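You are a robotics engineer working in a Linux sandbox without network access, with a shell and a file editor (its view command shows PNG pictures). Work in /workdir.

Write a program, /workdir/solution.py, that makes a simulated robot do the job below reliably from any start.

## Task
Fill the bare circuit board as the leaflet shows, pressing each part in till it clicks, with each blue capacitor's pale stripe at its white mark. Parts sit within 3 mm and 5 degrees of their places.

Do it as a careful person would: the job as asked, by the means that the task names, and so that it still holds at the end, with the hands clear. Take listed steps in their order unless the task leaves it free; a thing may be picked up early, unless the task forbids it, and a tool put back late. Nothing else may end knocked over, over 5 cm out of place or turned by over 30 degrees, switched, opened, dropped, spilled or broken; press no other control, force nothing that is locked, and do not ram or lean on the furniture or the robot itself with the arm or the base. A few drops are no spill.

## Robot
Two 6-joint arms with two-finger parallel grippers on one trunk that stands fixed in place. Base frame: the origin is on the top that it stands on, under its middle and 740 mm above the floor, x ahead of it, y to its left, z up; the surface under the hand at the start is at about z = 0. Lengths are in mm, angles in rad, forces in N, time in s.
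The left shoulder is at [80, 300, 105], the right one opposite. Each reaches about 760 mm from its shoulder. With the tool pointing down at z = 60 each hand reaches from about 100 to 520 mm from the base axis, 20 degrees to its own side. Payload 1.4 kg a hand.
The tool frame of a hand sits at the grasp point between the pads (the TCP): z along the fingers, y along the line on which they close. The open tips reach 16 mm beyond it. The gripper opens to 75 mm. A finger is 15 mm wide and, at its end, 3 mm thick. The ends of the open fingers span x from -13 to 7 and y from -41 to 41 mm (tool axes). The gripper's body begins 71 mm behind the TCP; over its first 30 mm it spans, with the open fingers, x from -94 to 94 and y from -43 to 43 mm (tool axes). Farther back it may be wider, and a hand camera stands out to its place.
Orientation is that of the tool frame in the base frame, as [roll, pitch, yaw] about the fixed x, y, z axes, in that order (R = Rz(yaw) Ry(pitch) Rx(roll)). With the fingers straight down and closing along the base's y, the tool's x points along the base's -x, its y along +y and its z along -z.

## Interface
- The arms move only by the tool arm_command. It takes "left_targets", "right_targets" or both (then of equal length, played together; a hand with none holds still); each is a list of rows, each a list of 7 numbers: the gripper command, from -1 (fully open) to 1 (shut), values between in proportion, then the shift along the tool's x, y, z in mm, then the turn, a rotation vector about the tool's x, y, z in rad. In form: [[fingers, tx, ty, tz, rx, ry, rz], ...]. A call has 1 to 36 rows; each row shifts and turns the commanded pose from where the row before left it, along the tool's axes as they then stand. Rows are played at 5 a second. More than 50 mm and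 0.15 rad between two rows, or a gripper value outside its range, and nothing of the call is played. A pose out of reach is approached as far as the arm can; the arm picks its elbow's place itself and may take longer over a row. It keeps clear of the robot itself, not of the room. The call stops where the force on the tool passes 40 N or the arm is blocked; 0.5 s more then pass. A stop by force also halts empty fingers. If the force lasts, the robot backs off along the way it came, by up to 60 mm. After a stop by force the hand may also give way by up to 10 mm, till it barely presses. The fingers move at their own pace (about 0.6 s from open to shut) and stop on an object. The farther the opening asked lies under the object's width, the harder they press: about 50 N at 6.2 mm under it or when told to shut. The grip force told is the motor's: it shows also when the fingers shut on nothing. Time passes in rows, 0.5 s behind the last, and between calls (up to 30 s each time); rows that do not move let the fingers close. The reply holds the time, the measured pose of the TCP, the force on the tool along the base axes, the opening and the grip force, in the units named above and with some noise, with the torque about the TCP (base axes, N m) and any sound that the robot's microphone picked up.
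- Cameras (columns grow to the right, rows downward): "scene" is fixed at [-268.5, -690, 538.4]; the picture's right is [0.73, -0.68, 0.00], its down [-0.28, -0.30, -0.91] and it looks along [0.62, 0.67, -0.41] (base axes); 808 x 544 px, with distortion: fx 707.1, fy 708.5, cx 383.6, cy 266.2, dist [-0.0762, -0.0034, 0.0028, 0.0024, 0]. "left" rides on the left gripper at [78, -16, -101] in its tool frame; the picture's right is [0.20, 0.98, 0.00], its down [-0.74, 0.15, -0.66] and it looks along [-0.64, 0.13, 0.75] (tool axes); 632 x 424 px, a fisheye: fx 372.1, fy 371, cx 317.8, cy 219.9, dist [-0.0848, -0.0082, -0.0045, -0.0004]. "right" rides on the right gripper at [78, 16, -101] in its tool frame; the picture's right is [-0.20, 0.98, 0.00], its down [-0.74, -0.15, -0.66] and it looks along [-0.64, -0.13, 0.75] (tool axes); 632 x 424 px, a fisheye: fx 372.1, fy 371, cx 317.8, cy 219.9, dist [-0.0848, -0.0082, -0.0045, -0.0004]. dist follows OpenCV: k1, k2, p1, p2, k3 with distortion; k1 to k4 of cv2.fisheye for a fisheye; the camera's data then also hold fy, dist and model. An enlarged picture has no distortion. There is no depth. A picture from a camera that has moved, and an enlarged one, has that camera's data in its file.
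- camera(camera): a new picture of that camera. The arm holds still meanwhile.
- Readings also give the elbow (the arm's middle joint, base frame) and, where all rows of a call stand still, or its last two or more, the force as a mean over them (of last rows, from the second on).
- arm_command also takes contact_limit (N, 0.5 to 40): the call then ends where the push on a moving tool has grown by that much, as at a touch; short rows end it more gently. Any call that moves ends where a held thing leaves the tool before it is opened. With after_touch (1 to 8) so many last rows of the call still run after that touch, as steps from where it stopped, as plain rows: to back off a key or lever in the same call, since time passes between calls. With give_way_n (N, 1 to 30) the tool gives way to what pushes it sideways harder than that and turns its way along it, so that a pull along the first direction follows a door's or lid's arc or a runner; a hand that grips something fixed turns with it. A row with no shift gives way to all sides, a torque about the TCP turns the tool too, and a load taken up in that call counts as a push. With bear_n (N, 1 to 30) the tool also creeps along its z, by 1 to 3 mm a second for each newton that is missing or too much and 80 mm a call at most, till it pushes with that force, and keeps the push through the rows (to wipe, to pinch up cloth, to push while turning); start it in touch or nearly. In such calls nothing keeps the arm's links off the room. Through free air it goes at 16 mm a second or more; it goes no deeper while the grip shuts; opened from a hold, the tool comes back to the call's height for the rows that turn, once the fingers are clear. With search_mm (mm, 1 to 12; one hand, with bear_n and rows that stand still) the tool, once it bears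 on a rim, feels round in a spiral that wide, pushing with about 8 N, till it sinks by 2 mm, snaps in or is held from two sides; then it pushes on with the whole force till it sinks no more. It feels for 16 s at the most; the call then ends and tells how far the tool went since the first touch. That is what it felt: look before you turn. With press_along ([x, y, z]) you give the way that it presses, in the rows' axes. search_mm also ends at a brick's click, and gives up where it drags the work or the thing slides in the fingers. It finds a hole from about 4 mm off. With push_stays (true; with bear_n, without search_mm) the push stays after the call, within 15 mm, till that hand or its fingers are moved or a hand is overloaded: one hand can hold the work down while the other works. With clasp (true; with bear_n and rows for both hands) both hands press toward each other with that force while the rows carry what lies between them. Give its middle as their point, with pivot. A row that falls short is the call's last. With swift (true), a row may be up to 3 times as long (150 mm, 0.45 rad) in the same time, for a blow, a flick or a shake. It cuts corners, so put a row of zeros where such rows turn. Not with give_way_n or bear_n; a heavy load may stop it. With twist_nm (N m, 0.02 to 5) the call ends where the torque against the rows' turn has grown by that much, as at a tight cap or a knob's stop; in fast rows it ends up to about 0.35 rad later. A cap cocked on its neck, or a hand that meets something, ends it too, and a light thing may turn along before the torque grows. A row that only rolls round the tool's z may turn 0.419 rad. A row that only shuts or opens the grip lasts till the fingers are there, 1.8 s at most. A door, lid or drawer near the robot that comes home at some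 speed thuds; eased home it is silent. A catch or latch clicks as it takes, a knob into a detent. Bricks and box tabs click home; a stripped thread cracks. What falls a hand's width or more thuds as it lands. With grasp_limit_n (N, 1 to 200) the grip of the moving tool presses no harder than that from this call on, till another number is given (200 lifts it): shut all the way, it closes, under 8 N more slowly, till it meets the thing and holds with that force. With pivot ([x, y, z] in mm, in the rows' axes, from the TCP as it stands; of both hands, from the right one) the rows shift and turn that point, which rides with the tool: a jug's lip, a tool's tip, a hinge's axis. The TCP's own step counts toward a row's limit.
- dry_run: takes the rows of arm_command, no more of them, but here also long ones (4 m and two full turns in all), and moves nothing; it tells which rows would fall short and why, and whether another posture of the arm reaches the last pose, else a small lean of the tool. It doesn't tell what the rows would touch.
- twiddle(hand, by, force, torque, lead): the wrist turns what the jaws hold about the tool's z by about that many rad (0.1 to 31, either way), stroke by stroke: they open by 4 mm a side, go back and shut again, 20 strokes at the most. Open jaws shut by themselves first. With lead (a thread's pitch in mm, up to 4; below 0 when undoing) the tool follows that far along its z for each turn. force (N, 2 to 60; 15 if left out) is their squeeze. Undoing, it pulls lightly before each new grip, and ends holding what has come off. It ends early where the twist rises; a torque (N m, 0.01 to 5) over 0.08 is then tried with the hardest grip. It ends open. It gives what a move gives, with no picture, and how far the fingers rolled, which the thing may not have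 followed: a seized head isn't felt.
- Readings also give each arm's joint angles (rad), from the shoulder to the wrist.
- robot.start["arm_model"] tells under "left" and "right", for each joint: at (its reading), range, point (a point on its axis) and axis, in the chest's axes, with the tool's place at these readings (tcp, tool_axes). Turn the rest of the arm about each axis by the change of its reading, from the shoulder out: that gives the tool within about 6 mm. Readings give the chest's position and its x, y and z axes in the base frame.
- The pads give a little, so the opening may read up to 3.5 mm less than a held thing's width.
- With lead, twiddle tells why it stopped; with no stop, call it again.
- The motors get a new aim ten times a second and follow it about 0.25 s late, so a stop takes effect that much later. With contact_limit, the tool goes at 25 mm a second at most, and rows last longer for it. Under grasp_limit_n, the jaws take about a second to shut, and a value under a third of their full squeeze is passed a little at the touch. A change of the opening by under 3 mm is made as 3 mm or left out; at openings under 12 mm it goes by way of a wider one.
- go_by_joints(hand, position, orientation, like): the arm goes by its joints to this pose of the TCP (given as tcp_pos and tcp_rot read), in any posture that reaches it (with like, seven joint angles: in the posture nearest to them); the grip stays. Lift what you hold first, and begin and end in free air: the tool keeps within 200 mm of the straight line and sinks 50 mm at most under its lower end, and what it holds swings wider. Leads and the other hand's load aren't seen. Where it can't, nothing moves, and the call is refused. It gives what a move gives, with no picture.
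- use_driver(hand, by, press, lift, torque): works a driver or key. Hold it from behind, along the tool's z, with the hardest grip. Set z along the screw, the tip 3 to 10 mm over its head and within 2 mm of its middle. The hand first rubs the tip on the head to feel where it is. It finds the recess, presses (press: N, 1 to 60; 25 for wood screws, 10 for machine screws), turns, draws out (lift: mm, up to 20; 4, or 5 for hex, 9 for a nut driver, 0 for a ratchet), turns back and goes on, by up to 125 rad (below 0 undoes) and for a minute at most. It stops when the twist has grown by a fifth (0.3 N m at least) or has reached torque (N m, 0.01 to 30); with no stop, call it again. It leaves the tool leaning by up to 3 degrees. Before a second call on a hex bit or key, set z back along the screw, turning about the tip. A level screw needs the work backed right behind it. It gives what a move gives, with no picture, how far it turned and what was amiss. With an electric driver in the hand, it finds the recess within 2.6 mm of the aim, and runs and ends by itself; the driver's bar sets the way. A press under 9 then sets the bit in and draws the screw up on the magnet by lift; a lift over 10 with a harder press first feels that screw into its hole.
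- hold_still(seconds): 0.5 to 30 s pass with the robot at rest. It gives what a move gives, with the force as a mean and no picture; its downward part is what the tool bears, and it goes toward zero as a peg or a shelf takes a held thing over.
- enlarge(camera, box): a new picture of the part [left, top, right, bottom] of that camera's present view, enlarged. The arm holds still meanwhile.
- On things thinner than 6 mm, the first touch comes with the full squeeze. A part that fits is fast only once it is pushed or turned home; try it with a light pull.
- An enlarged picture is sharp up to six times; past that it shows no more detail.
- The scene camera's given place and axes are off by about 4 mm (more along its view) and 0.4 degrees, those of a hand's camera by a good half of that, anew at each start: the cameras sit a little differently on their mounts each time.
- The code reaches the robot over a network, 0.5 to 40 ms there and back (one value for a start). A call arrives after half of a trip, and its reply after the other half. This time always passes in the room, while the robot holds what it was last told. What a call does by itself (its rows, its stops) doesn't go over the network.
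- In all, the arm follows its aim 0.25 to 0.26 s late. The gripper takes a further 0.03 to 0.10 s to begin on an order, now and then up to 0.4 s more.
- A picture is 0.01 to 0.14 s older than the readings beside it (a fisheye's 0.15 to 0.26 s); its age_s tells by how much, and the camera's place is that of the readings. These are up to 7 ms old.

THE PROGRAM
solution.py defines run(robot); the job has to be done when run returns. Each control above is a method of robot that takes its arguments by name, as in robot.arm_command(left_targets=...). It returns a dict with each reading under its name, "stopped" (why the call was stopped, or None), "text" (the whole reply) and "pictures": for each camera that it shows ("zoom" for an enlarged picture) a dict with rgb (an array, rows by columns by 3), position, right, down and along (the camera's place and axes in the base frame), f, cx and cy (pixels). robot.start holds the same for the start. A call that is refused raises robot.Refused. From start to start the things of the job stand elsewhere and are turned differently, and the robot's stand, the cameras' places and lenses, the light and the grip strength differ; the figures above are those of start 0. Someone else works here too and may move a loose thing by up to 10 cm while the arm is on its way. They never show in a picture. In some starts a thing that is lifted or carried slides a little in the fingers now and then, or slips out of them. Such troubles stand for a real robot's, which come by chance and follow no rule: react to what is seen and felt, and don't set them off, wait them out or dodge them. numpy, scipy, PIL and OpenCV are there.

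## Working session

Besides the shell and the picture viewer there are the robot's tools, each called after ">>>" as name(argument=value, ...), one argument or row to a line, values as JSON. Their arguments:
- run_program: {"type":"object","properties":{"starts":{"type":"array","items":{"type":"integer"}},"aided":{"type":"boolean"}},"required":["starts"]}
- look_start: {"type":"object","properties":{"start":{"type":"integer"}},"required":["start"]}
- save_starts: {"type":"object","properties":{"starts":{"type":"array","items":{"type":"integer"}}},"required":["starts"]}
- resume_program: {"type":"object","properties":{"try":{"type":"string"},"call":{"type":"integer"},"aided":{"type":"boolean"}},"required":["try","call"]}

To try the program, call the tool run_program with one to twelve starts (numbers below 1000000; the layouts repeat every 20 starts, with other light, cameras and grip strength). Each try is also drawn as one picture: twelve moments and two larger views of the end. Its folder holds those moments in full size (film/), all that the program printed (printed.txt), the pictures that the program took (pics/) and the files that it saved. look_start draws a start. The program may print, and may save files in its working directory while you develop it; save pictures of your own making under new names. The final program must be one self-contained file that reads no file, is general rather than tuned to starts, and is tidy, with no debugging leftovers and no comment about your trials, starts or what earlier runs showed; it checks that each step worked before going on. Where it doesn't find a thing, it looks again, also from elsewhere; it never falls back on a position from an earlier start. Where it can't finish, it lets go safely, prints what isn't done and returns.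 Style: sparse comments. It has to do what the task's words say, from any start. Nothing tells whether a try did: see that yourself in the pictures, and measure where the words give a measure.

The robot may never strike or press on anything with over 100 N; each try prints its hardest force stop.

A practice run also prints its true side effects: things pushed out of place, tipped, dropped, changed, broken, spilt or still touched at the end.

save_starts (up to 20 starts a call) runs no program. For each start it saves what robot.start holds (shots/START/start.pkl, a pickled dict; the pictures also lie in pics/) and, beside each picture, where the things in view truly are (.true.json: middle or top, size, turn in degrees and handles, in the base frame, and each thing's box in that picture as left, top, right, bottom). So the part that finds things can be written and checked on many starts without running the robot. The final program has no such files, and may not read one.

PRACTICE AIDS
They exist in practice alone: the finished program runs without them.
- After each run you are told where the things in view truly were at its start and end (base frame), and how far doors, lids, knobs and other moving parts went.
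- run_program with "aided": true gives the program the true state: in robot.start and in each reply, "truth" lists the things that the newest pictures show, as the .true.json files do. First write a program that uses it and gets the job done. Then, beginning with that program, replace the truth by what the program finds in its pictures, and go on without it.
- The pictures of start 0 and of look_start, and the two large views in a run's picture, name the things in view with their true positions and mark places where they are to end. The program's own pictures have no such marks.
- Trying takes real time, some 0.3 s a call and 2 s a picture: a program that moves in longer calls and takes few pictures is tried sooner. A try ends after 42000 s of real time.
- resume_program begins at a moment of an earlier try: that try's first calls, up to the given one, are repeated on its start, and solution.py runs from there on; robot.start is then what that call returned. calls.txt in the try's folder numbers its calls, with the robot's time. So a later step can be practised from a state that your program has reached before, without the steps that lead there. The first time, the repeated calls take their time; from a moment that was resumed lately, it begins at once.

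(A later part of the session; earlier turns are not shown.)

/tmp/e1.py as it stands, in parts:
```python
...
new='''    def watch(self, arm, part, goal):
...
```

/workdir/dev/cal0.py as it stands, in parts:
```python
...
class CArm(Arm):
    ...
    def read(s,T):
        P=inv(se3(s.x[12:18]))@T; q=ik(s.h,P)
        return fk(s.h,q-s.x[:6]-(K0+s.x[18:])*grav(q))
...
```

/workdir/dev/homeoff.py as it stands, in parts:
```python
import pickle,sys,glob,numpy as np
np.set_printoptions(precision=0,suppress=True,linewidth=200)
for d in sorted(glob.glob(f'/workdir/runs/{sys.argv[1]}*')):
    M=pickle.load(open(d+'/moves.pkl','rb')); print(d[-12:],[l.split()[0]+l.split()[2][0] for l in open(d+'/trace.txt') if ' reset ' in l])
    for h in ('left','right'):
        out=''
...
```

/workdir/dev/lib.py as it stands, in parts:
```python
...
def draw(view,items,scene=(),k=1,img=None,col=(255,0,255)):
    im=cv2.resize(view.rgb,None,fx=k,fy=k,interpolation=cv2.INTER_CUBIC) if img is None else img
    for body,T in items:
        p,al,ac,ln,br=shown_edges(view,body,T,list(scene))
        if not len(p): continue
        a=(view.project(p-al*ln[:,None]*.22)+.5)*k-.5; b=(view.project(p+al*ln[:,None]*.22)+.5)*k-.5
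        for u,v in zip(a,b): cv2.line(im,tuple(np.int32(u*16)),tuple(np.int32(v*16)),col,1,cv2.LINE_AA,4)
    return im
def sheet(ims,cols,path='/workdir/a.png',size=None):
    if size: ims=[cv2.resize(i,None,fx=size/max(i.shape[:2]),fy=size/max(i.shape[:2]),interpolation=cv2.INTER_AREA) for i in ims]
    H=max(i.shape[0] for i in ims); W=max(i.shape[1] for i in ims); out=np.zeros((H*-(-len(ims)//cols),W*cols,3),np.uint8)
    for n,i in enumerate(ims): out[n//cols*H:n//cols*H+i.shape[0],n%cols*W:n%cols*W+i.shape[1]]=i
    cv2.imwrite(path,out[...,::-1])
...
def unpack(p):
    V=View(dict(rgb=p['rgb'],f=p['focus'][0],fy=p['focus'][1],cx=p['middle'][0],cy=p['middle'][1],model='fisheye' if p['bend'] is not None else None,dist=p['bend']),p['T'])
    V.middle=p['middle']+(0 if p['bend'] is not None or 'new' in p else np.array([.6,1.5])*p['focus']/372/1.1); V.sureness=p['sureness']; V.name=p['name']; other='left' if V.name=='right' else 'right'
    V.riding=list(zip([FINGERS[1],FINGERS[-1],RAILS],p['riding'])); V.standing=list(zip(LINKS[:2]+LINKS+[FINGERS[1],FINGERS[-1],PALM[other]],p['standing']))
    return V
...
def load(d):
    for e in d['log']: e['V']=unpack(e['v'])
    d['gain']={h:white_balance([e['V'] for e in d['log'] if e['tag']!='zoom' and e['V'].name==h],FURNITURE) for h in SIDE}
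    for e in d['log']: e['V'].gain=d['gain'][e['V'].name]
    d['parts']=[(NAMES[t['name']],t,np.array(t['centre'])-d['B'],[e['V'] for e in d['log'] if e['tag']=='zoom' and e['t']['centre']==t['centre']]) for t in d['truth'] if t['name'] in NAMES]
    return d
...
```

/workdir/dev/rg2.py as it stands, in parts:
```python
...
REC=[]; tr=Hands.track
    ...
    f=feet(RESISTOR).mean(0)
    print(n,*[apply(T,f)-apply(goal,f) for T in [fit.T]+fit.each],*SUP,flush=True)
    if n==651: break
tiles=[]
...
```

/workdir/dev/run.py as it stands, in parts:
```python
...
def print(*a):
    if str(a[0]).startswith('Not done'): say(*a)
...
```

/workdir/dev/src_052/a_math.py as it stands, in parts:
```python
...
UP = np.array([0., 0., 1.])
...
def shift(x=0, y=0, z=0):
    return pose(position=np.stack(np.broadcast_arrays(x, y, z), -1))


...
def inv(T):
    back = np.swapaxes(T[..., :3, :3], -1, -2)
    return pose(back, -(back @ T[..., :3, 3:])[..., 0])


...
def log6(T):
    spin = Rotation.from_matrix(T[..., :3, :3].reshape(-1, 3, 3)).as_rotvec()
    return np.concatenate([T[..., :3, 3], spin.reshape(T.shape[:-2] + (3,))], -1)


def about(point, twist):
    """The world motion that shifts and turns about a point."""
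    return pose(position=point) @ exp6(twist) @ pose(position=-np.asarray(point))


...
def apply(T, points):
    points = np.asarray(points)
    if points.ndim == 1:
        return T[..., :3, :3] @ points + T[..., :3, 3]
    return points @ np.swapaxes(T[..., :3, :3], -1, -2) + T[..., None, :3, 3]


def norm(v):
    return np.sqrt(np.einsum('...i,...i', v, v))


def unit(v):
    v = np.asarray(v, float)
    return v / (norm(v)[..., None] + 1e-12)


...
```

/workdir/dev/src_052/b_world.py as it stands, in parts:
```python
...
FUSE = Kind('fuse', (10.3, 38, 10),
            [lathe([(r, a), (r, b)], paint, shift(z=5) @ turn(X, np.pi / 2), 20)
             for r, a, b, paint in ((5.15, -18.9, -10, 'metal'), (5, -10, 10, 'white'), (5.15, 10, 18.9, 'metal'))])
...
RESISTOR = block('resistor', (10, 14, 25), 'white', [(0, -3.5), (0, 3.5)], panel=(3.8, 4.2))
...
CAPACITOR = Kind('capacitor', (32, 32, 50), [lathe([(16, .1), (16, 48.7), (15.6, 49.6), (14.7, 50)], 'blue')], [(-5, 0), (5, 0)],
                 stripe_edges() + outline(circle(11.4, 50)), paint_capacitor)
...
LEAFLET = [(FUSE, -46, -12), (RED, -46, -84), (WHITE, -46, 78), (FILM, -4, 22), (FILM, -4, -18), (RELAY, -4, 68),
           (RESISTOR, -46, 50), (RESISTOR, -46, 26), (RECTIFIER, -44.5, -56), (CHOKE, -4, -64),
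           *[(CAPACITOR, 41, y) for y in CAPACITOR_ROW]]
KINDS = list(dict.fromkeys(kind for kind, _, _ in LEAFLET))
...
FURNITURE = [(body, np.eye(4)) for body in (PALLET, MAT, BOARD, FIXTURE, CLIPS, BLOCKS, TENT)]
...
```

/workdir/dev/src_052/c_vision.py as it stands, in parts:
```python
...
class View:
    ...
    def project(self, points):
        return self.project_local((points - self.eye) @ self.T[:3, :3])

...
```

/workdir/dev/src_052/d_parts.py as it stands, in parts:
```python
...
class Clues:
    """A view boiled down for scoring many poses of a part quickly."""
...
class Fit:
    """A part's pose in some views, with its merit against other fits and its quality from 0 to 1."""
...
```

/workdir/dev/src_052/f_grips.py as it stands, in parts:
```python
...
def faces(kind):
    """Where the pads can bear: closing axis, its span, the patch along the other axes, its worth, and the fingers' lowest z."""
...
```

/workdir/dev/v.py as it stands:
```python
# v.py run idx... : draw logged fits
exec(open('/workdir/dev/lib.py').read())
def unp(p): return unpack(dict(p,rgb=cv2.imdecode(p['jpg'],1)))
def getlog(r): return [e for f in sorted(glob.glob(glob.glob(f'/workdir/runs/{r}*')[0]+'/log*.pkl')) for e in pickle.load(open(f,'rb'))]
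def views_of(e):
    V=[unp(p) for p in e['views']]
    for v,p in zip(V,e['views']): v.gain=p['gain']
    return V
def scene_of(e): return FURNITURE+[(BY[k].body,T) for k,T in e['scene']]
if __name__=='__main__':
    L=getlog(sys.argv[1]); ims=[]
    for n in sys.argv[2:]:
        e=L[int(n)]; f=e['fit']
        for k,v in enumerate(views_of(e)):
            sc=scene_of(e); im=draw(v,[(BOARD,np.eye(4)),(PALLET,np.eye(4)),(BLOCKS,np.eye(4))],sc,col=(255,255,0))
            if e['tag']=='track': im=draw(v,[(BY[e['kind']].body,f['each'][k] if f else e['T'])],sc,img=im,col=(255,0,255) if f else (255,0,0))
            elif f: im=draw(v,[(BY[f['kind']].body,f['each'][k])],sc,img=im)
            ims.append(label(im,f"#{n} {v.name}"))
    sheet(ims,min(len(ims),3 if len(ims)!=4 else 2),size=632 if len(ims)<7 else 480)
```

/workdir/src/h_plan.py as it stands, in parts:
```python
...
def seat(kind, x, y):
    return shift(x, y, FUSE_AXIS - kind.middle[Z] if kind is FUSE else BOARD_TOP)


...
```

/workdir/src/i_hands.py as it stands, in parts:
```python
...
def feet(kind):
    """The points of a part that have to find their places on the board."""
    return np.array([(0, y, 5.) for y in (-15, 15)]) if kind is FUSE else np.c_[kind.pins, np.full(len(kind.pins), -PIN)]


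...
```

```bash
cd /workdir && cat dev/sum.py | head -50; ls runs/04[0256]_*/ | grep -c log; du -sh runs; df -h /workdir | tail -1; cat dev/refit.py | head -40; cat dev/lib.py | head -50
```

```text
# sum.py run : one line per step, compact
import sys,re,glob
for d in sorted(glob.glob(f'/workdir/runs/{sys.argv[1]}*')):
    out=[];line='';pk=0
    for l in open(d+'/trace.txt'):
        w=l.split()
        if len(w)<2: continue
        if w[1]=='plan':
            name=' '.join(w[2:-4]) if w[-2]!='None' else ' '.join(w[2:-3]); 
            if not line: line=f'{w[0]} {name}:'
            if w[-2]=='None': line+=' NOPLAN'
        elif w[1] in('pick','hand_over','put_down','insert','find','find_again','set_aside','push_home'): line+=' '+w[1][:4]+('2' if w[1]=='find_again' else ''); pk=0
        elif w[1]=='peck': line+='.'
        elif w[1]=='lift': line+='^'
        elif w[1]=='slide': line+='' if line.endswith('s') else 's'
        elif w[1]=='probe': line+='p'+re.findall(r'([-\d.]+) *\]',l)[0]
        elif w[1]=='press': pk+=1; 
        elif w[1]=='SETBACK': line+=f' [{w[0]} {" ".join(w[2:])[:70]}]'
        elif 'heard' in l and 'snap' not in l: line+=f' <{w[0]} {l[l.index("heard"):].strip()[:30]}>'
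        elif 'snap' in l: out.append(line+f' snap{pk+1}'); line=''
        elif w[1] in('Not','Traceback'): line+=' '+l.strip()[:60]
    print(d.split('/')[-1]); print('\n'.join('  '+o for o in out+[line] if o and (len(sys.argv)<3 or '[' in o or 'NOPLAN' in o or '<' in o or 'find' in o or o.count('.')>8)))
242
19G	runs
/dev/vda        252G   21G   61G  26% /
exec(open('/workdir/dev/v.py').read().split("if __name__")[0])
cv2.setNumThreads(1)
for r in sys.argv[1:]:
    L=getlog(r)
    for n,e in enumerate(L):
        if e['tag']!='track' or n>56: continue
        kind=BY[e['kind']]; V=views_of(e); sc=scene_of(e); T=e['T']; c=apply(T,kind.middle)
        clues=[Clues(v,sc,c) for v in V]; t=time.process_time()
        F=[follow_up(kind,T,clues,sc,e['spread'])]; t=time.process_time()-t
        ray=unit(c-V[0].eye)
        for k in range(3): F.append(follow_up(kind,about(c,np.r_[ray*RANDOM.normal(0,2)+RANDOM.normal(0,.7,3),RANDOM.normal(0,.03,3)])@F[0].T,clues,sc,e['spread']))
        d=np.array([twist_at(c,f.each[0]@inv(F[0].each[0])) for f in F[1:]])
        print(r,n,kind.name[:5],len(V),f'{t:.1f}s',(twist_at(c,F[0].each[0]@inv(T))*np.repeat([1,57.3],3)).round(1),f'e{F[0].edges:.2f} c{F[0].colour:.2f}',norm(d[:,:3]).round(1),(norm(d[:,3:])*57.3).round(0),[round(f.merit-F[0].merit) for f in F[1:]])
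import glob,pickle,time,sys,os,json
exec(''.join(open(f).read() for f in sorted(glob.glob('/workdir/src/*.py'))))
np.set_printoptions(precision=2,suppress=True,linewidth=170)
def draw(view,items,scene=(),k=1,img=None,col=(255,0,255)):
    im=cv2.resize(view.rgb,None,fx=k,fy=k,interpolation=cv2.INTER_CUBIC) if img is None else img
    for body,T in items:
        p,al,ac,ln,br=shown_edges(view,body,T,list(scene))
        if not len(p): continue
        a=(view.project(p-al*ln[:,None]*.22)+.5)*k-.5; b=(view.project(p+al*ln[:,None]*.22)+.5)*k-.5
        for u,v in zip(a,b): cv2.line(im,tuple(np.int32(u*16)),tuple(np.int32(v*16)),col,1,cv2.LINE_AA,4)
    return im
def sheet(ims,cols,path='/workdir/a.png',size=None):
    if size: ims=[cv2.resize(i,None,fx=size/max(i.shape[:2]),fy=size/max(i.shape[:2]),interpolation=cv2.INTER_AREA) for i in ims]
    H=max(i.shape[0] for i in ims); W=max(i.shape[1] for i in ims); out=np.zeros((H*-(-len(ims)//cols),W*cols,3),np.uint8)
    for n,i in enumerate(ims): out[n//cols*H:n//cols*H+i.shape[0],n%cols*W:n%cols*W+i.shape[1]]=i
    cv2.imwrite(path,out[...,::-1])
def label(im,s):
    im=np.ascontiguousarray(im); cv2.putText(im,s,(5,22),0,.7,(0,0,0),4); cv2.putText(im,s,(5,22),0,.7,(255,255,0),1); return im
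MOUNT0={'left':exp6([78.22,-16.54,-100.32,-.5991,-.4891,1.3027]),'right':exp6([78.15,16.23,-100.26,-.5132,-.6329,1.6892])}
def old_view(d,e):
    B=d['B'].copy(); B[2,3]=0; v=e['v']; h=v['h']
    V=View(dict(rgb=v['rgb'],f=v['f'],fy=v['fy'],cx=v['cx'],cy=v['cy'],model=v['model'],dist=v['d']),inv(B)@v['T'])
    tool=V.T@inv(shift(*d['x'][h][6:9])@MOUNT0[h]@exp6([0,0,0,*d['x'][h][9:12]]))
    tool=inv(V.T)@tool; V.riding=[(FINGERS[s],tool@shift(y=s*v['w']/2)) for s in(1,-1)]+[(palm(MOUNT0[h])[0],tool)]
    return V
def unpack(p):
    V=View(dict(rgb=p['rgb'],f=p['focus'][0],fy=p['focus'][1],cx=p['middle'][0],cy=p['middle'][1],model='fisheye' if p['bend'] is not None else None,dist=p['bend']),p['T'])
    V.middle=p['middle']+(0 if p['bend'] is not None or 'new' in p else np.array([.6,1.5])*p['focus']/372/1.1); V.sureness=p['sureness']; V.name=p['name']; other='left' if V.name=='right' else 'right'
    V.riding=list(zip([FINGERS[1],FINGERS[-1],RAILS],p['riding'])); V.standing=list(zip(LINKS[:2]+LINKS+[FINGERS[1],FINGERS[-1],PALM[other]],p['standing']))
    return V
PALM={h:palm(MOUNT0[h])[0] for h in SIDE}
NAMES={'cartridge fuse':FUSE,'white header':WHITE,'red header':RED,'film capacitor':FILM,'power relay':RELAY,'cement resistor':RESISTOR,'finned rectifier':RECTIFIER,'ring choke':CHOKE,'electrolytic capacitor':CAPACITOR}
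def datasets():
    for f in sorted(glob.glob('/workdir/runs/01[78]_start*/log.pkl')+glob.glob('/workdir/runs/0*_start*/survey.pkl')):
        d=pickle.load(open(f,'rb')); d['id']=f.split('/')[-2].split('start')[1]; yield d
def load(d):
    for e in d['log']: e['V']=unpack(e['v'])
    d['gain']={h:white_balance([e['V'] for e in d['log'] if e['tag']!='zoom' and e['V'].name==h],FURNITURE) for h in SIDE}
    for e in d['log']: e['V'].gain=d['gain'][e['V'].name]
    d['parts']=[(NAMES[t['name']],t,np.array(t['centre'])-d['B'],[e['V'] for e in d['log'] if e['tag']=='zoom' and e['t']['centre']==t['centre']]) for t in d['truth'] if t['name'] in NAMES]
    return d
BY={k.name:k for k in KINDS}
class FakeRobot:
    def __init__(s,n=0): s.start=pickle.load(open(f'/workdir/shots/{n}/start.pkl','rb'))
def restore(f,n=0):
    d=pickle.load(open(f,'rb')); c=Cell(FakeRobot(n))
    for a in c.arms: vars(a).update(d['arms'][a.name]); a.q=a.aim=a.home; a.opening=a.width=0; a.palm,a.palm_balls=palm(a.mount)
    c.loose=[Part(BY[k],resting(BY[k],T,FURNITURE)) for k,T,q in d['loose']]; c.surveyed=True
    d['B']=np.array([t for t in d['truth'] if t['name']=='bare board'][0]['centre'][:2]+[0])
    return c,d
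```

```bash
cd /workdir && python - <<'E' > dev/rg3.py
s=open('dev/rg2.py').read()
print(s[:s.index("    if n==651")].replace("    print(n,*[","    0 and print(n,*["))
print('''
import pickle
def pack(v): return dict(rgb=v.rgb,T=v.T,focus=v.focus,middle=v.middle,bend=v.bend,sureness=v.sureness,gain=v.gain,riding=[T for b,T in v.riding],standing=[T for b,T in v.standing],new=1)
pickle.dump([(n,T,[dict(pack(v),name=h) for v,h in zip(views,('right','left'))],spread,f.T) for n,T,views,spread,f in REC if f and n in(648,651,741,777,809,882)],open('dev/g514.pkl','wb'))
''')
E
python dev/rg3.py; cat > dev/rg4.py <<'E'
exec(open('/workdir/dev/lib.py').read())
R=pickle.load(open('/workdir/dev/g514.pkl','rb'))
sc=FURNITURE+[(k.body,seat(k,x,y)) for k,x,y in LEAFLET[:7]]; goal=seat(*LEAFLET[7]); f0=feet(RESISTOR).mean(0)
def views(P):
    V=[unpack(p) for p in P]
    for v,p in zip(V,P): v.gain=p['gain']
    return V
def show(f): return f'{apply(f.T,f0)-apply(goal,f0)} {log6(f.T@inv(goal))[3:]*57.3} m{f.merit:.1f} e{f.edges:.2f} c{f.colour:.2f}'
if __name__=='__main__':
  for n,T,P,spread,FT in R:
    V=views(P); c=apply(T,RESISTOR.middle); clues=[Clues(v,sc,c) for v in V]; ray=unit(c-V[1].eye); F=[]
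    for d in np.arange(-1,3.1,.5):
        for a in (-.15,-.1,-.05,0,.05):
            S=about(c,np.r_[ray*d,0,a,0])@FT; F.append(Fit(RESISTOR,S,clues,sc,False,0,(S,spread/9)))
    F.sort(key=lambda f:-f.merit); print(n,'was',show(Fit(RESISTOR,FT,clues,sc,False,0,(FT,spread))))
    for f in F[:3]: print('     ',show(f))
E
python dev/rg4.py
```

```text
648 was [-2.3   1.1   8.38] [1.   2.5  1.13] m47.4 e0.59 c0.12
      [-2.26  1.11  8.35] [1.1  2.56 1.27] m49.4 e0.59 c0.15
      [-2.3   1.11  8.36] [1.07 2.59 1.17] m49.1 e0.60 c0.13
      [-2.31  1.1   8.37] [1.04 2.55 1.13] m48.4 e0.60 c0.13
651 was [-1.59  1.1   5.72] [0.08 1.55 0.63] m49.7 e0.59 c0.16
      [-1.6   1.12  5.71] [0.12 1.58 0.64] m50.3 e0.59 c0.16
      [-1.61  1.1   5.71] [0.04 1.73 0.6 ] m49.5 e0.58 c0.16
      [-1.01  1.03  5.33] [-0.31  3.3   0.44] m48.2 e0.50 c0.27
741 was [-1.77  0.83  5.72] [-0.26  0.09 -0.07] m35.5 e0.51 c0.13
      [-1.16  0.84  5.36] [-0.14  1.69  0.3 ] m38.8 e0.45 c0.26
      [-1.18  0.82  5.38] [-0.27  1.52  0.14] m36.5 e0.44 c0.25
      [-1.92  0.86  5.62] [-0.19  1.45 -0.17] m36.3 e0.48 c0.17
777 was [-2.46  0.55  5.33] [-0.47  2.    0.18] m43.8 e0.43 c0.32
      [-2.82  0.97  5.08] [1.26 5.09 0.54] m62.9 e0.55 c0.36
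      [-3.1   0.98  4.94] [1.28 7.59 0.67] m58.8 e0.53 c0.34
      [-0.23  0.65  5.03] [ 0.24 -2.75  0.73] m57.9 e0.51 c0.43
809 was [-2.7   0.92  4.82] [0.41 1.21 0.73] m65.2 e0.54 c0.40
      [-2.7   0.93  4.82] [0.42 1.21 0.73] m65.5 e0.54 c0.40
      [-2.71  0.92  4.82] [0.38 1.29 0.67] m64.9 e0.54 c0.40
      [-2.85  0.95  4.73] [0.5  2.79 0.87] m64.0 e0.53 c0.40
882 was [-2.69  0.77  4.74] [-0.5   0.61  0.74] m55.9 e0.54 c0.29
      [-2.69  0.77  4.74] [-0.51  0.6   0.74] m55.6 e0.54 c0.29
      [-2.69  0.78  4.74] [-0.43  0.66  0.79] m55.5 e0.54 c0.29
      [-2.7   0.76  4.75] [-0.55  0.62  0.74] m55.1 e0.54 c0.28
```

```bash
cd /workdir && cat > dev/rg5.py <<'E'
exec(open('/workdir/dev/rg4.py').read().split("if __name__")[0])
n,T,P,spread,FT=R[4]; V=views(P); c=apply(T,RESISTOR.middle); clues=[Clues(v,sc,c) for v in V]; F=[]
for x in (-.5,0,.5):
  for z in (3.5,4,4.5):
    for a in (-.2,-.15,-.1,-.05,0):
        S=shift(x,.9,z)@about(apply(goal,f0),[0,0,0,0,a,0])@goal; F.append(Fit(RESISTOR,S,clues,sc,False,0,(S,spread/9)))
F.sort(key=lambda f:-f.merit); F=[f for f in F if apply(f.T,f0)[0]+46>-1]
for f in F[:4]: print(show(f))
tiles=[]
for v in V:
    im=draw(v,[(RESISTOR.body,FT)],sc,3,col=(255,0,0)); im=draw(v,[(RESISTOR.body,F[0].T)],sc,3,im,(0,0,255))
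    u,w=np.int32(v.project(c-3*UP)*3); tiles.append(np.uint8(np.minimum(im[max(w-420,0):w+420,max(u-400,0):u+400]*1.7,255)))
sheet(tiles,2,'/workdir/dev/s1.png')
E
python dev/rg5.py
```

```text
[-0.88  0.63  4.88] [-1.01 -5.24  0.59] m53.5 e0.50 c0.36
[-0.68  0.78  4.96] [-0.09 -6.67  0.45] m45.6 e0.52 c0.25
[-0.76  0.65  4.93] [-0.94 -6.29  0.41] m45.6 e0.50 c0.27
[-0.62  0.53  5.06] [-1.66 -7.45  0.24] m45.1 e0.56 c0.20
```

View /workdir/dev/s1.png

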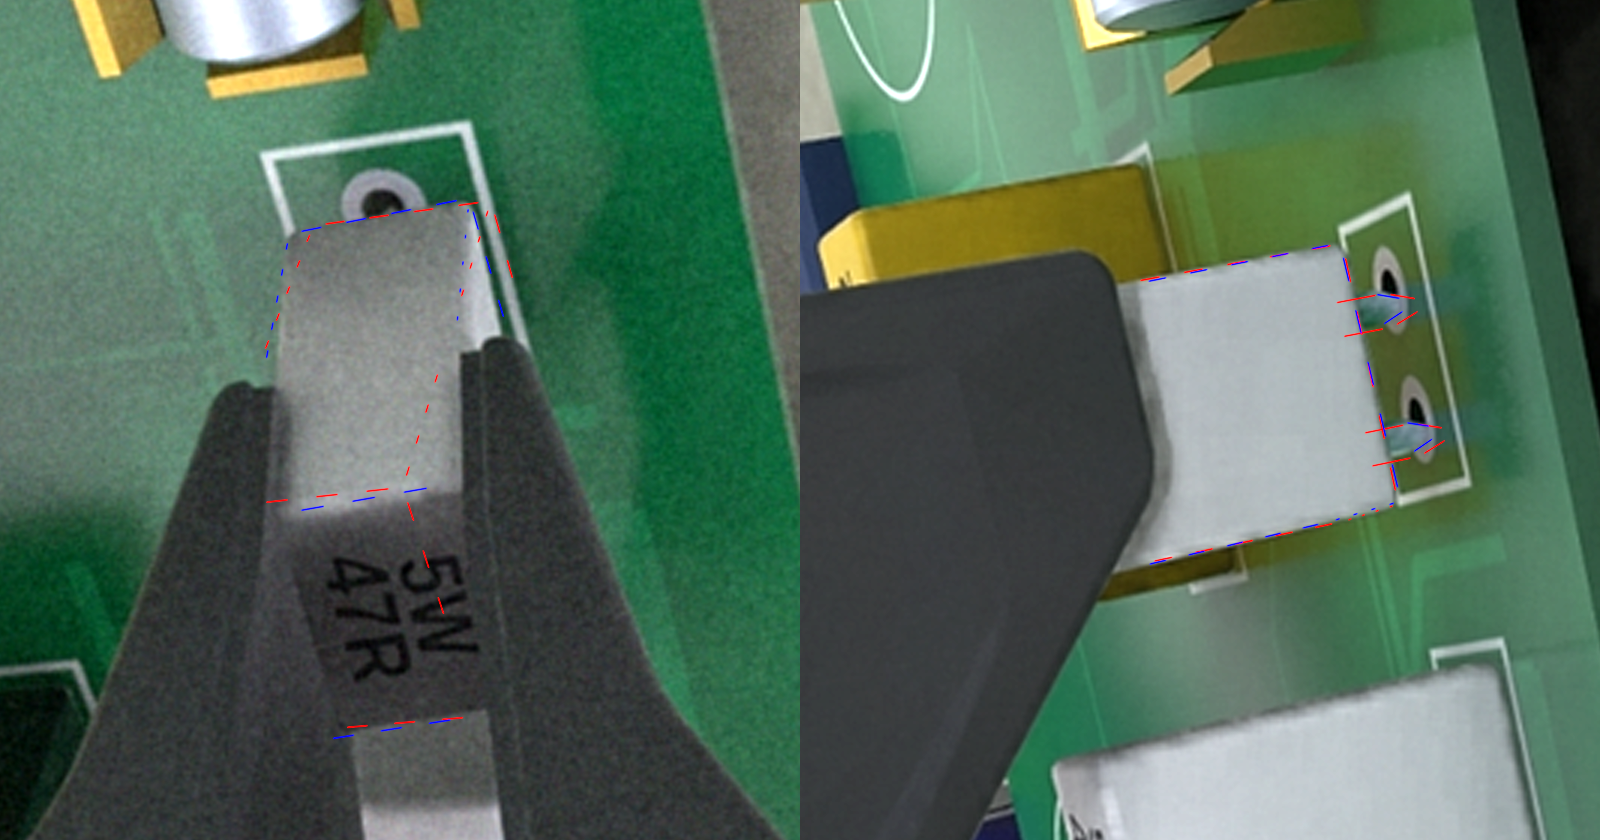

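```bash
cd /workdir; cat dev/v.py | head -24; cat src/f_grips.py | sed -n 1,60p; cat > dev/squares.py <<'E'
exec(open('/workdir/dev/lib.py').read())
out=[]
for f in sorted(glob.glob('/workdir/runs/04[0256]_*/log*.pkl')):
    try: L=pickle.load(open(f,'rb'))
    except Exception: continue
    for i,e in enumerate(L):
        if e['tag']!='track' or not e['fit']: continue
        T=e['fit']['each'][0]; p=e['views'][0]
        if abs(T[0,3])>70 or abs(T[1,3])>100 or T[2,3]>52: continue
        tool=p['T']@p['riding'][2]
        out.append(dict(f=f,i=i,call=e['call'],kind=e['kind'],G=inv(tool)@T,w=norm(p['riding'][0][:3,3]-p['riding'][1][:3,3]),n=len(e['views']),e=e['fit']['edges'],T=e['fit']['T']))
pickle.dump(out,open('/workdir/dev/squares.pkl','wb')); print(len(out))
E
time python dev/squares.py
```

```text
# v.py run idx... : draw logged fits
exec(open('/workdir/dev/lib.py').read())
def unp(p): return unpack(dict(p,rgb=cv2.imdecode(p['jpg'],1)))
def getlog(r): return [e for f in sorted(glob.glob(glob.glob(f'/workdir/runs/{r}*')[0]+'/log*.pkl')) for e in pickle.load(open(f,'rb'))]
def views_of(e):
    V=[unp(p) for p in e['views']]
    for v,p in zip(V,e['views']): v.gain=p['gain']
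    return V
def scene_of(e): return FURNITURE+[(BY[k].body,T) for k,T in e['scene']]
if __name__=='__main__':
    L=getlog(sys.argv[1]); ims=[]
    for n in sys.argv[2:]:
        e=L[int(n)]; f=e['fit']
        for k,v in enumerate(views_of(e)):
            sc=scene_of(e); im=draw(v,[(BOARD,np.eye(4)),(PALLET,np.eye(4)),(BLOCKS,np.eye(4))],sc,col=(255,255,0))
            if e['tag']=='track': im=draw(v,[(BY[e['kind']].body,f['each'][k] if f else e['T'])],sc,img=im,col=(255,0,255) if f else (255,0,0))
            elif f: im=draw(v,[(BY[f['kind']].body,f['each'][k])],sc,img=im)
            ims.append(label(im,f"#{n} {v.name}"))
    sheet(ims,min(len(ims),3 if len(ims)!=4 else 2),size=632 if len(ims)<7 else 480)


# ---------------------------------------------------------------- grips

class Grips:
    """Holds on a part: the tool's pose in its frame, the width, a cost, the offset from the pins' axis, and the way it is turned."""

    def __init__(self, G, width, cost, askew, way):
        self.G, self.width, self.cost, self.askew, self.way = G, width, cost, askew, way

    def __getitem__(self, index):
        return Grips(*(values[index] for values in vars(self).values()))

    def __len__(self):
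        return len(self.G)

    def dearer(self, extra):
        grips = Grips(self.G, self.width, self.cost + extra, self.askew, self.way)
        return grips[np.argsort(grips.cost)[:np.isfinite(grips.cost).sum()]]

    def by_way(self, most):
        return [self[self.way == way] for way in list(dict.fromkeys(self.way))[:most]]


def faces(kind):
    """Where the pads can bear: closing axis, its span, the patch along the other axes, its worth, and the fingers' lowest z."""
    half, height = kind.size[:2] / 2, kind.size[Z]
    return {FUSE: [(X, (-5, 5), (-9, 9), (4, 6), 4, -99)],
            CAPACITOR: [(X, (-16, 16), (-1, 1), (1, 49), 4, -99)],
            RECTIFIER: [(X, (-2.3, 7.5), (-15, 15), (21, 32), 1, 22.5), (X, (-7.2, 7.5), (-15, 15), (0, 21), .5, -99),
                        (Y, (-15, 15), (-2.3, 7.5), (0, 32), 1, -99)],
            CHOKE: [(X, (-6.5, 6.5), (-10, 10), (14, 33), .7, 6), (Y, (-16.5, 16.5), (-5, 5), (17, 21), 3.5, -99)],
            }.get(kind, [(axis, (-half[axis], half[axis]), (-half[1 - axis], half[1 - axis]), (0, height), 1, -99) for axis in (X, Y)])


def end_faces(kind):
    """The same for taking a part by its ends, where its sides can't be got at."""
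    return {FUSE: [(Y, (-19, 19), (-2, 2), (3, 7), 2, -99)],
            CHOKE: [(Z, (0, 35.5), (-4, 4), (-3, 3), .6, -99)],
            }.get(kind, [(Z, (-PIN, kind.size[Z]), (x - 1.5, x + 1.5), (y - 1.5, y + 1.5), 3.2, -99)
                         for x, y in kind.pins[:1 if kind is RECTIFIER else 3]])


def grips_on(kind, axis, span, across, up, worth, floor):
    patch = grid([np.mean(span)], *(np.arange(low + .5, high) for low, high in (across, up)))
    patch = patch[:, [(0, 1, 2), (1, 0, 2), (1, 2, 0)][axis]]
    closing = pose(position=patch.mean(0)) @ [turn(Z, np.pi / 2), np.eye(4), turn(X, np.pi / 2)][axis] @ FLIP
    step = 1.5 if kind.size.max() < 26 else 3.
    offsets = grid(np.arange(-6, 7) * step, [0], np.arange(12.5 + 6 * step, -2, -step / (2 if kind is FUSE else 1)))
    for flip, lean in grid((0, np.pi), np.arange(24) * np.pi / 12):
        base = closing @ turn(Z, flip) @ turn(Y, lean)
        x, _, z = np.moveaxis(apply(inv(base), patch) + offsets[:, None], -1, 0)
        inside = (z < TIP - 1) & (z > -8) & (x < 5.5) & (x > finger_section(z)[0] + 1)
        area, G = inside.sum(1) * worth, base @ pose(position=-offsets)
        keep = (area > 26) & (apply(G, FINGER_POINTS)[..., Z].min(1) > floor)
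        centre = inside[keep] @ patch / inside[keep].sum(1)[:, None]
        depth = -apply(inv(G[keep]), kind.bulk.corners)[..., Z].min(1)
        cost = (1.2 * np.log(np.maximum(140 / area[keep], 1)) + (norm(centre - kind.middle) / 22) ** 2
                + np.clip(depth - 8, 0, 30) / 25 + .01 * np.abs(offsets[keep, X]))
        yield G[keep], np.full(keep.sum(), np.ptp(span)), cost, np.abs(centre[:, int(axis == X)])
1099
real	0m15.198s
user	0m1.333s
sys	0m2.322s
```

```bash
cd /workdir && sed -n 60,89p src/f_grips.py; grep -n "\.hold\b\|hold\." src/*.py | cut -c1-170; cat > dev/sq2.py <<'E'
exec(open('/workdir/dev/lib.py').read())
S=pickle.load(open('/workdir/dev/squares.pkl','rb'))
for k in KINDS:
    rows=[]
    for s in S:
        if s['kind']!=k.name or s['n']<2: continue
        P=inv(s['G']); y=P[:3,1]; ax=np.abs(y).argmax()
        sp=min([f[1] for f in faces(k) if f[0]==ax] or [(-1,1)],key=lambda sp:abs(np.ptp(sp)-s['w']-1))
        pad=apply(P,8*UP); n=s['G'][:3,ax]*np.sign(y[ax])
        if k in(FUSE,CAPACITOR):
            a=s['G'][:3,Y if k is FUSE else Z]; m=apply(s['G'],k.middle); m=m+a*((8*UP-m)@a); rows.append((m[1],a[1]*57.3,0,ax))
        else: rows.append(((np.mean(sp)-pad[ax])*np.sign(y[ax]),n[2]*57.3,n[0]*57.3,ax))
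    r=np.abs(rows); print(k.name[:6],len(r),'off',np.percentile(r[:,0],[50,90,100]),'tilt',np.percentile(r[:,1],[50,90,100]),'yaw',np.percentile(r[:,2],[50,90,100]),np.bincount(np.int32(r[:,3])))
E
python dev/sq2.py
```

```text
        yield G[keep], np.full(keep.sum(), np.ptp(span)), cost, np.abs(centre[:, int(axis == X)])


@functools.cache
def grips_of(kind, endwise=False):
    axis = {FUSE: Y, CAPACITOR: Z}.get(kind)
    spins = [np.eye(4)] if axis is None else about(kind.middle, np.outer(np.arange(12) * np.pi / 12, np.eye(6)[3 + axis]))
    rows = [(spin @ G, *rest) for face in faces(kind) for G, *rest in grips_on(kind, *face) for spin in spins]
    rows += [row for face in end_faces(kind) * endwise for row in grips_on(kind, *face)]
    return Grips(*(np.concatenate(column) for column in zip(*rows)), np.repeat(np.arange(len(rows)), [len(row[0]) for row in rows]))


def pokes_on(kind):
    """Ways to set the shut fingertips on the top of a part."""
    G = np.array([shift(z=kind.size[Z]) @ turn(Z, spin) @ FLIP @ turn(Y, lean) @ shift(x=5 * np.sign(lean), z=-TIP)
                  for spin, lean in grid(np.arange(8) * np.pi / 4, (-.4, -.2, 0, .2, .4))])
    return Grips(G, *np.zeros((4, len(G))))


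def hands_apart(giver, first, taker, second, opening):
    """Room between two hands on one part, while the second comes in open and closes and the first backs off."""
    gaps = []
    for G, width in zip(first.G, first.width):
        hand = giver.hand_bodies(G, width)
        fingers = [apply(second.G @ shift(z=-back), finger_pairs(second.width + wider))
                   for back, wider in ((0, 0), (0, opening), (12, opening))]
        gap = clearance(hand, np.concatenate(fingers, 1), 0, 4)
        gap = np.minimum(gap, clearance(giver.hand_bodies(G @ shift(z=-12), width + 8)[:2], fingers[0], 0, 4))
        gaps.append(np.minimum(gap, clearance(hand, apply(second.G, taker.palm_balls[:, :3]), taker.palm_balls[:, 3] + 6, 4)))
    return np.array(gaps)
src/g_cell.py:12:        self.grip = self.hold = self.place = self.fast = None
src/h_plan.py:157:            corners = np.r_[corners, apply(inv(part.grip), finger_pairs(part.hold.width[0]))]
src/h_plan.py:165:        options = ({holder[0]: part.hold} if holder else
src/i_hands.py:114:        part.hold.G = inv(part.grip)[None]
src/i_hands.py:118:        arm.load, arm.other.load, part.hold = part, None, grip[None]
src/i_hands.py:119:        part.hold.cost = np.zeros(1)
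src/i_hands.py:172:        rooms = [hands_apart(giver, Grips(inv(held)[None], part.hold.width, *[None] * 3), taker, grip[None], 8)[0, 0]
src/i_hands.py:351:            if miss.angle > .4 or not len(self.holds(arm, part, goal, part.hold, True, 2)):
src/j_job.py:116:                if arm.load and arm.width < arm.load.hold.width[0] - 6:
fuse 50 off [0.16 0.46 0.69] tilt [0.25 0.6  0.8 ] yaw [0. 0. 0.] [37  0 13]
red he 54 off [0.18 0.48 1.35] tilt [0.31 0.98 2.8 ] yaw [0.24 0.8  2.34] [28 26]
white  52 off [0.17 0.36 0.45] tilt [0.34 0.67 1.57] yaw [0.21 0.55 0.75] [52]
film c 167 off [0.14 0.45 0.94] tilt [0.58 0.94 3.45] yaw [0.44 1.45 2.47] [153  14]
relay 70 off [0.19 0.34 0.38] tilt [0.48 0.98 1.63] yaw [0.3  0.64 0.76] [31 39]
resist 193 off [0.24 0.79 2.07] tilt [0.82 2.57 7.71] yaw [1.23 2.25 4.11] [167  26]
rectif 52 off [0.14 0.45 0.8 ] tilt [0.31 0.79 1.18] yaw [0.16 0.38 0.6 ] [44  8]
choke 66 off [0.19 0.34 0.68] tilt [0.36 0.74 1.  ] yaw [0.15 0.41 0.96] [66]
capaci 395 off [0.17 0.43 0.87] tilt [0.11 0.68 2.59] yaw [0. 0. 0.] [240 155]
```

```bash
cd /workdir && uniq -c runs/055_start514/printed.txt | cut -c1-90 | awk '{ $1=$1; print }' | sed 's/the //g' | paste -sd';' | cut -c1-2600; echo; for r in runs/0{35,36,37,40,42,43,45,46}_*; do [ -f $r/trace.txt ] && echo -n "$(basename $r | sed s/_start/:/)=$(grep -c snap $r/trace.txt)/$(grep -o '^[0-9]* seated' $r/printed.txt | cut -d' ' -f1) "; done; echo; for n in 035 036 037 040 042 043 045 046; do python dev/sum.py $n 2>/dev/null; done | grep -o '[a-z ]*:.*' | awk '{s=$0; sub(/.*inse/,"",s); sub(/ snap.*/,"",s); n=gsub(/s/,"s",s); if (n>=4) print n, $1,$2, s}' | sort -rn | head -12 | cut -c1-140
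```

```text
1 resistor has shifted in fingers;5 resistor did not go into its place;1 resistor is not where it was;2 resistor did not go into its place;1 resistor is not where it was;11 resistor did not go into its place;1 resistor has shifted in fingers;1 there is no way to handle resistor;1 resistor did not go into its place;1 right arm stopped: stopped in row 8 (right hand): held thing left tool;1 left hand did not get hold of rectifier;1 right hand did not get hold of rectifier;3 left hand did not get hold of rectifier;2 right hand did not get hold of rectifier;1 left hand did not get hold of rectifier;2 right hand did not get hold of rectifier;1 left hand did not get hold of rectifier;2 right hand did not get hold of rectifier;1 left hand did not get hold of rectifier;1 right hand did not get hold of rectifier;1 left hand did not get hold of rectifier;2 right hand did not get hold of rectifier;2 left hand did not get hold of rectifier;1 right hand did not get hold of rectifier;1 left hand did not get hold of rectifier;1 right hand did not get hold of rectifier;3 capacitor did not go into its place;3 capacitor has shifted in fingers;1 capacitor did not go into its place;2 capacitor has shifted in fingers;1 left arm stopped: stopped in row 5 (left hand): held thing left tool;;1 capacitor has shifted in fingers;1 capacitor did not go into its place;2 capacitor has shifted in fingers;1 capacitor did not go into its place;1 right arm stopped: stopped in row 35 (right hand): held thing left too;8 capacitor did not go into its place;1 capacitor has shifted in fingers;1 resistor did not go into its place;1 resistor has shifted in fingers;1 resistor did not go into its place;1 resistor is not where it was;1 there is no way to handle resistor;1 resistor is not where it was;1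 there is no way to handle resistor;2 resistor did not go into its place;1 resistor is not where it was;2 resistor did not go into its place;1 resistor is not where it was;1 resistor has shifted in fingers;1 there is no way to handle resistor;4 resistor did not go into its place;2 resistor has shifted in fingers;1 resistor did not go into its place;2 resistor has shifted in fingers;1 right hand did not get hold of rectifier;1 left hand did not get hold of rectifier;1 right hand did not get hold of rectifier;2 left hand did not get hold of rectifier;1 right hand did not get hold of rectifier;1 left hand did not get hold of rectifier;1 right hand did not get hold of rectifier;1 left hand did not get hold of rectifier;1 Not done: resistor at (-46, 26) mm from middle of board.

035:104=14/14 035:108=2/2 035:110=14/14 035:111=14/14 036:112=14/14 036:113=14/14 036:114=14/14 036:115=8/8 036:118=7/7 036:128=14/14 037:116=14/14 037:117=14/14 037:119=14/14 037:133=13/14 037:135=14/14 037:138=14/14 040:161=14/14 040:162=14/14 040:163=14/14 040:164=8/8 040:165=14/14 040:166=14/14 042:167=14/14 042:169=14/14 042:170=14/14 042:171=14/14 042:173=14/14 042:184=14/14 043:200=0/ 043:202=14/14 043:208=0/ 043:212=14/14 043:214=0/ 043:215=0/ 043:216=0/ 043:217=0/ 043:218=0/ 043:219=14/14 045:208=14/14 045:214=14/14 045:215=14/14 045:216=14/14 045:217=14/14 045:218=13/13 046:218=14/14 046:220=14/14 046:221=14/14 046:223=14/14 046:225=14/14 046:226=14/14 
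91 capacitor: NOPLAN  capacitor: NOPLAN NOPLAN NOPLAN [1008 there is no way to handle the capacitor] set_ pick set_ put_ NOPLAN NOPLAN NOPLA
11 resistor: pick  resistor: pick [543 the right arm could not reach] [544 the right arm could not reach] [545 the right arm could not reach
9 rectifier: pick  rectifier: pick [661 the left arm could not reach] [662 the left arm could not reach] [663 the left arm could not reach] 
8 rectifier: NOPLAN  rectifier: NOPLAN NOPLAN pick [597 the right arm could not reach] [598 the right arm could not reach] [599 the right ar
8 film capacitor: .s.s.^^.s.s.p5.9^^.s.s.^^.s.s.p4.7
8 capacitor: pick ..s.s.^^.s.s.^^s.s.s.^^s.
7 resistor: pick ..s.s.^^s.^^s.s.^^s.s.
7 capacitor: pick .s..s.s.^.s.s.^^s.s.
7 capacitor: pick ..s.s.^^.s.s.^^s.s.s..p3.4
7 capacitor: pick ..p5.8s.p5.9s.p5.6^^s.p5.6s.p5.6s.^^s.s.
6 film capacitor: .s.s.^^s.s.s.^^s.
6 capacitor: pick .s.s.^^.s.s.^^.s.p5.6s.
```

```bash
cd /workdir && cat dev/seq.py; cat dev/sheet.py; sed -n '1,3p;600,603p' runs/055_start514/calls.txt | cut -c1-200; ls runs/055_start514/ runs/055_start514/film; ls runs/055_start514/pics | wc -l; ls runs/055_start514/pics | sort -n | tail -2
```

```text
import sys
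L=[l.split() for l in open(f'runs/{sys.argv[1]}/calls.txt')]
t=[0]+[float(l[1]) for l in L]; s=''
for i,l in enumerate(L):
    if not int(sys.argv[2])<=int(l[0])<=int(sys.argv[3]): continue
    dt=t[i+1]-t[i]; k=l[3]
    s+=f'\n[{l[0]}] J ' if k=='go_by_joints' else f'{dt:.1f} ' if k=='arm_command' else k[0]+' '
print(s)
import sys,glob,os,json
from PIL import Image, ImageDraw
run,a,b=sys.argv[1],int(sys.argv[2]),int(sys.argv[3])
fs=sorted((f for f in glob.glob(f'runs/{run}/pics/*.png') if a<=int(os.path.basename(f).split('_')[0])<=b),key=lambda f:int(os.path.basename(f).split('_')[0]))
W=int(os.environ.get("W",160)); n=1600//W
out=Image.new('RGB',(W*n,W*((len(fs)+n-1)//n)))
for i,f in enumerate(fs):
    c=Image.open(f).convert('RGB'); c.thumbnail((W,W),Image.LANCZOS)
    ImageDraw.Draw(c).text((2,2),os.path.basename(f)[:-4],fill=(255,0,0)); out.paste(c,(i%n*W,i//n*W))
out.save(sys.argv[4])
1 1.6 s arm_command
2 3.1 s arm_command
3 5.2 s arm_command
600 1147.2 s enlarge
601 1149.2 s arm_command
602 1150.1 s arm_command
603 1151.0 s arm_command
runs/055_start514/:
calls.txt
film
film.png
pics
printed.txt
solution.py

runs/055_start514/film:
00_0s.png
01_226s.png
02_895s.png
03_2096s.png
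04_3517s.png
05_4802s.png
06_6538s.png
07_8904s.png
08_11515s.png
09_14145s.png
10_16524s.png
11_19017s.png
6548
10644_right.json
10644_right.png
```

```bash
cd /workdir && python - <<'E'
import glob,os,collections
fs=sorted(glob.glob('runs/055_start514/pics/*.png'),key=lambda f:int(os.path.basename(f).split('_')[0]))
c=collections.Counter(int(os.path.basename(f).split('_')[0])//200*200 for f in fs if 'zoom' not in f)
print(sorted(c.items()))
E
```

```text
[(0, 42), (200, 6), (400, 8), (600, 2), (800, 2), (1000, 8), (1200, 8), (1400, 8), (1600, 2), (1800, 2), (2000, 1), (2200, 4), (2400, 6), (2600, 8), (2800, 13), (3000, 12), (3200, 10), (3400, 10), (3600, 12), (3800, 12), (4000, 7), (4200, 12), (4400, 12), (4600, 10), (4800, 11), (5000, 10), (5200, 11), (5400, 9), (5600, 22), (5800, 12), (6000, 9), (6200, 11), (6400, 13), (6600, 10), (6800, 10), (7000, 13), (7200, 13), (7400, 12), (7600, 30), (7800, 13), (8000, 12), (8200, 13), (8400, 11), (8600, 8), (8800, 2), (9000, 7), (9200, 6), (9400, 8), (9600, 8), (9800, 8), (10000, 7), (10200, 11), (10400, 9), (10600, 4)]
```

```bash
cd /workdir && python - <<'E'
import glob,os,collections
from PIL import Image, ImageDraw
num=lambda f:int(os.path.basename(f).split('_')[0])
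fs=sorted(glob.glob('runs/055_start514/pics/*.png'),key=num)
c=collections.Counter(num(f)//100*100 for f in fs)
print([k for k in range(0,10700,100) if c[k]<35])
E
```

```text
[200, 300, 400, 500, 600, 700, 800, 900, 1600, 1700, 1800, 1900, 2000, 2100, 2200, 3000, 3100, 3200, 3300, 3400, 3500, 3600, 3700, 3800, 3900, 4000, 4200, 4300, 4400, 4500, 4600, 4700, 4800, 4900, 5000, 5100, 5200, 5300, 5400, 5500, 5600, 5700, 5800, 6000, 6100, 6200, 6400, 6600, 6700, 6800, 6900, 7000, 7100, 7200, 7300, 7400, 7500, 7600, 7800, 7900, 8000, 8100, 8200, 8300, 8400, 8500, 8600, 8700, 8800, 9000, 9100, 10100, 10200, 10300, 10400, 10500, 10600]
```

```bash
cd /workdir && python - <<'E'
import glob,os
from PIL import Image, ImageDraw
num=lambda f:int(os.path.basename(f).split('_')[0])
fs=sorted(glob.glob('runs/055_start514/pics/*.png'),key=num)
fs=[f for f in fs if num(f)>10480]
W=200;n=8
out=Image.new('RGB',(W*n,W*((len(fs)+n-1)//n)))
for i,f in enumerate(fs):
    c=Image.open(f).convert('RGB').point(lambda v:min(255,v*1.6)); c.thumbnail((W,W),Image.LANCZOS)
    ImageDraw.Draw(c).text((2,2),os.path.basename(f)[:-4],fill=(255,0,0)); out.paste(c,(i%n*W,i//n*W))
out.save('dev/s1.png')
E
```

```text
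(no output)
```

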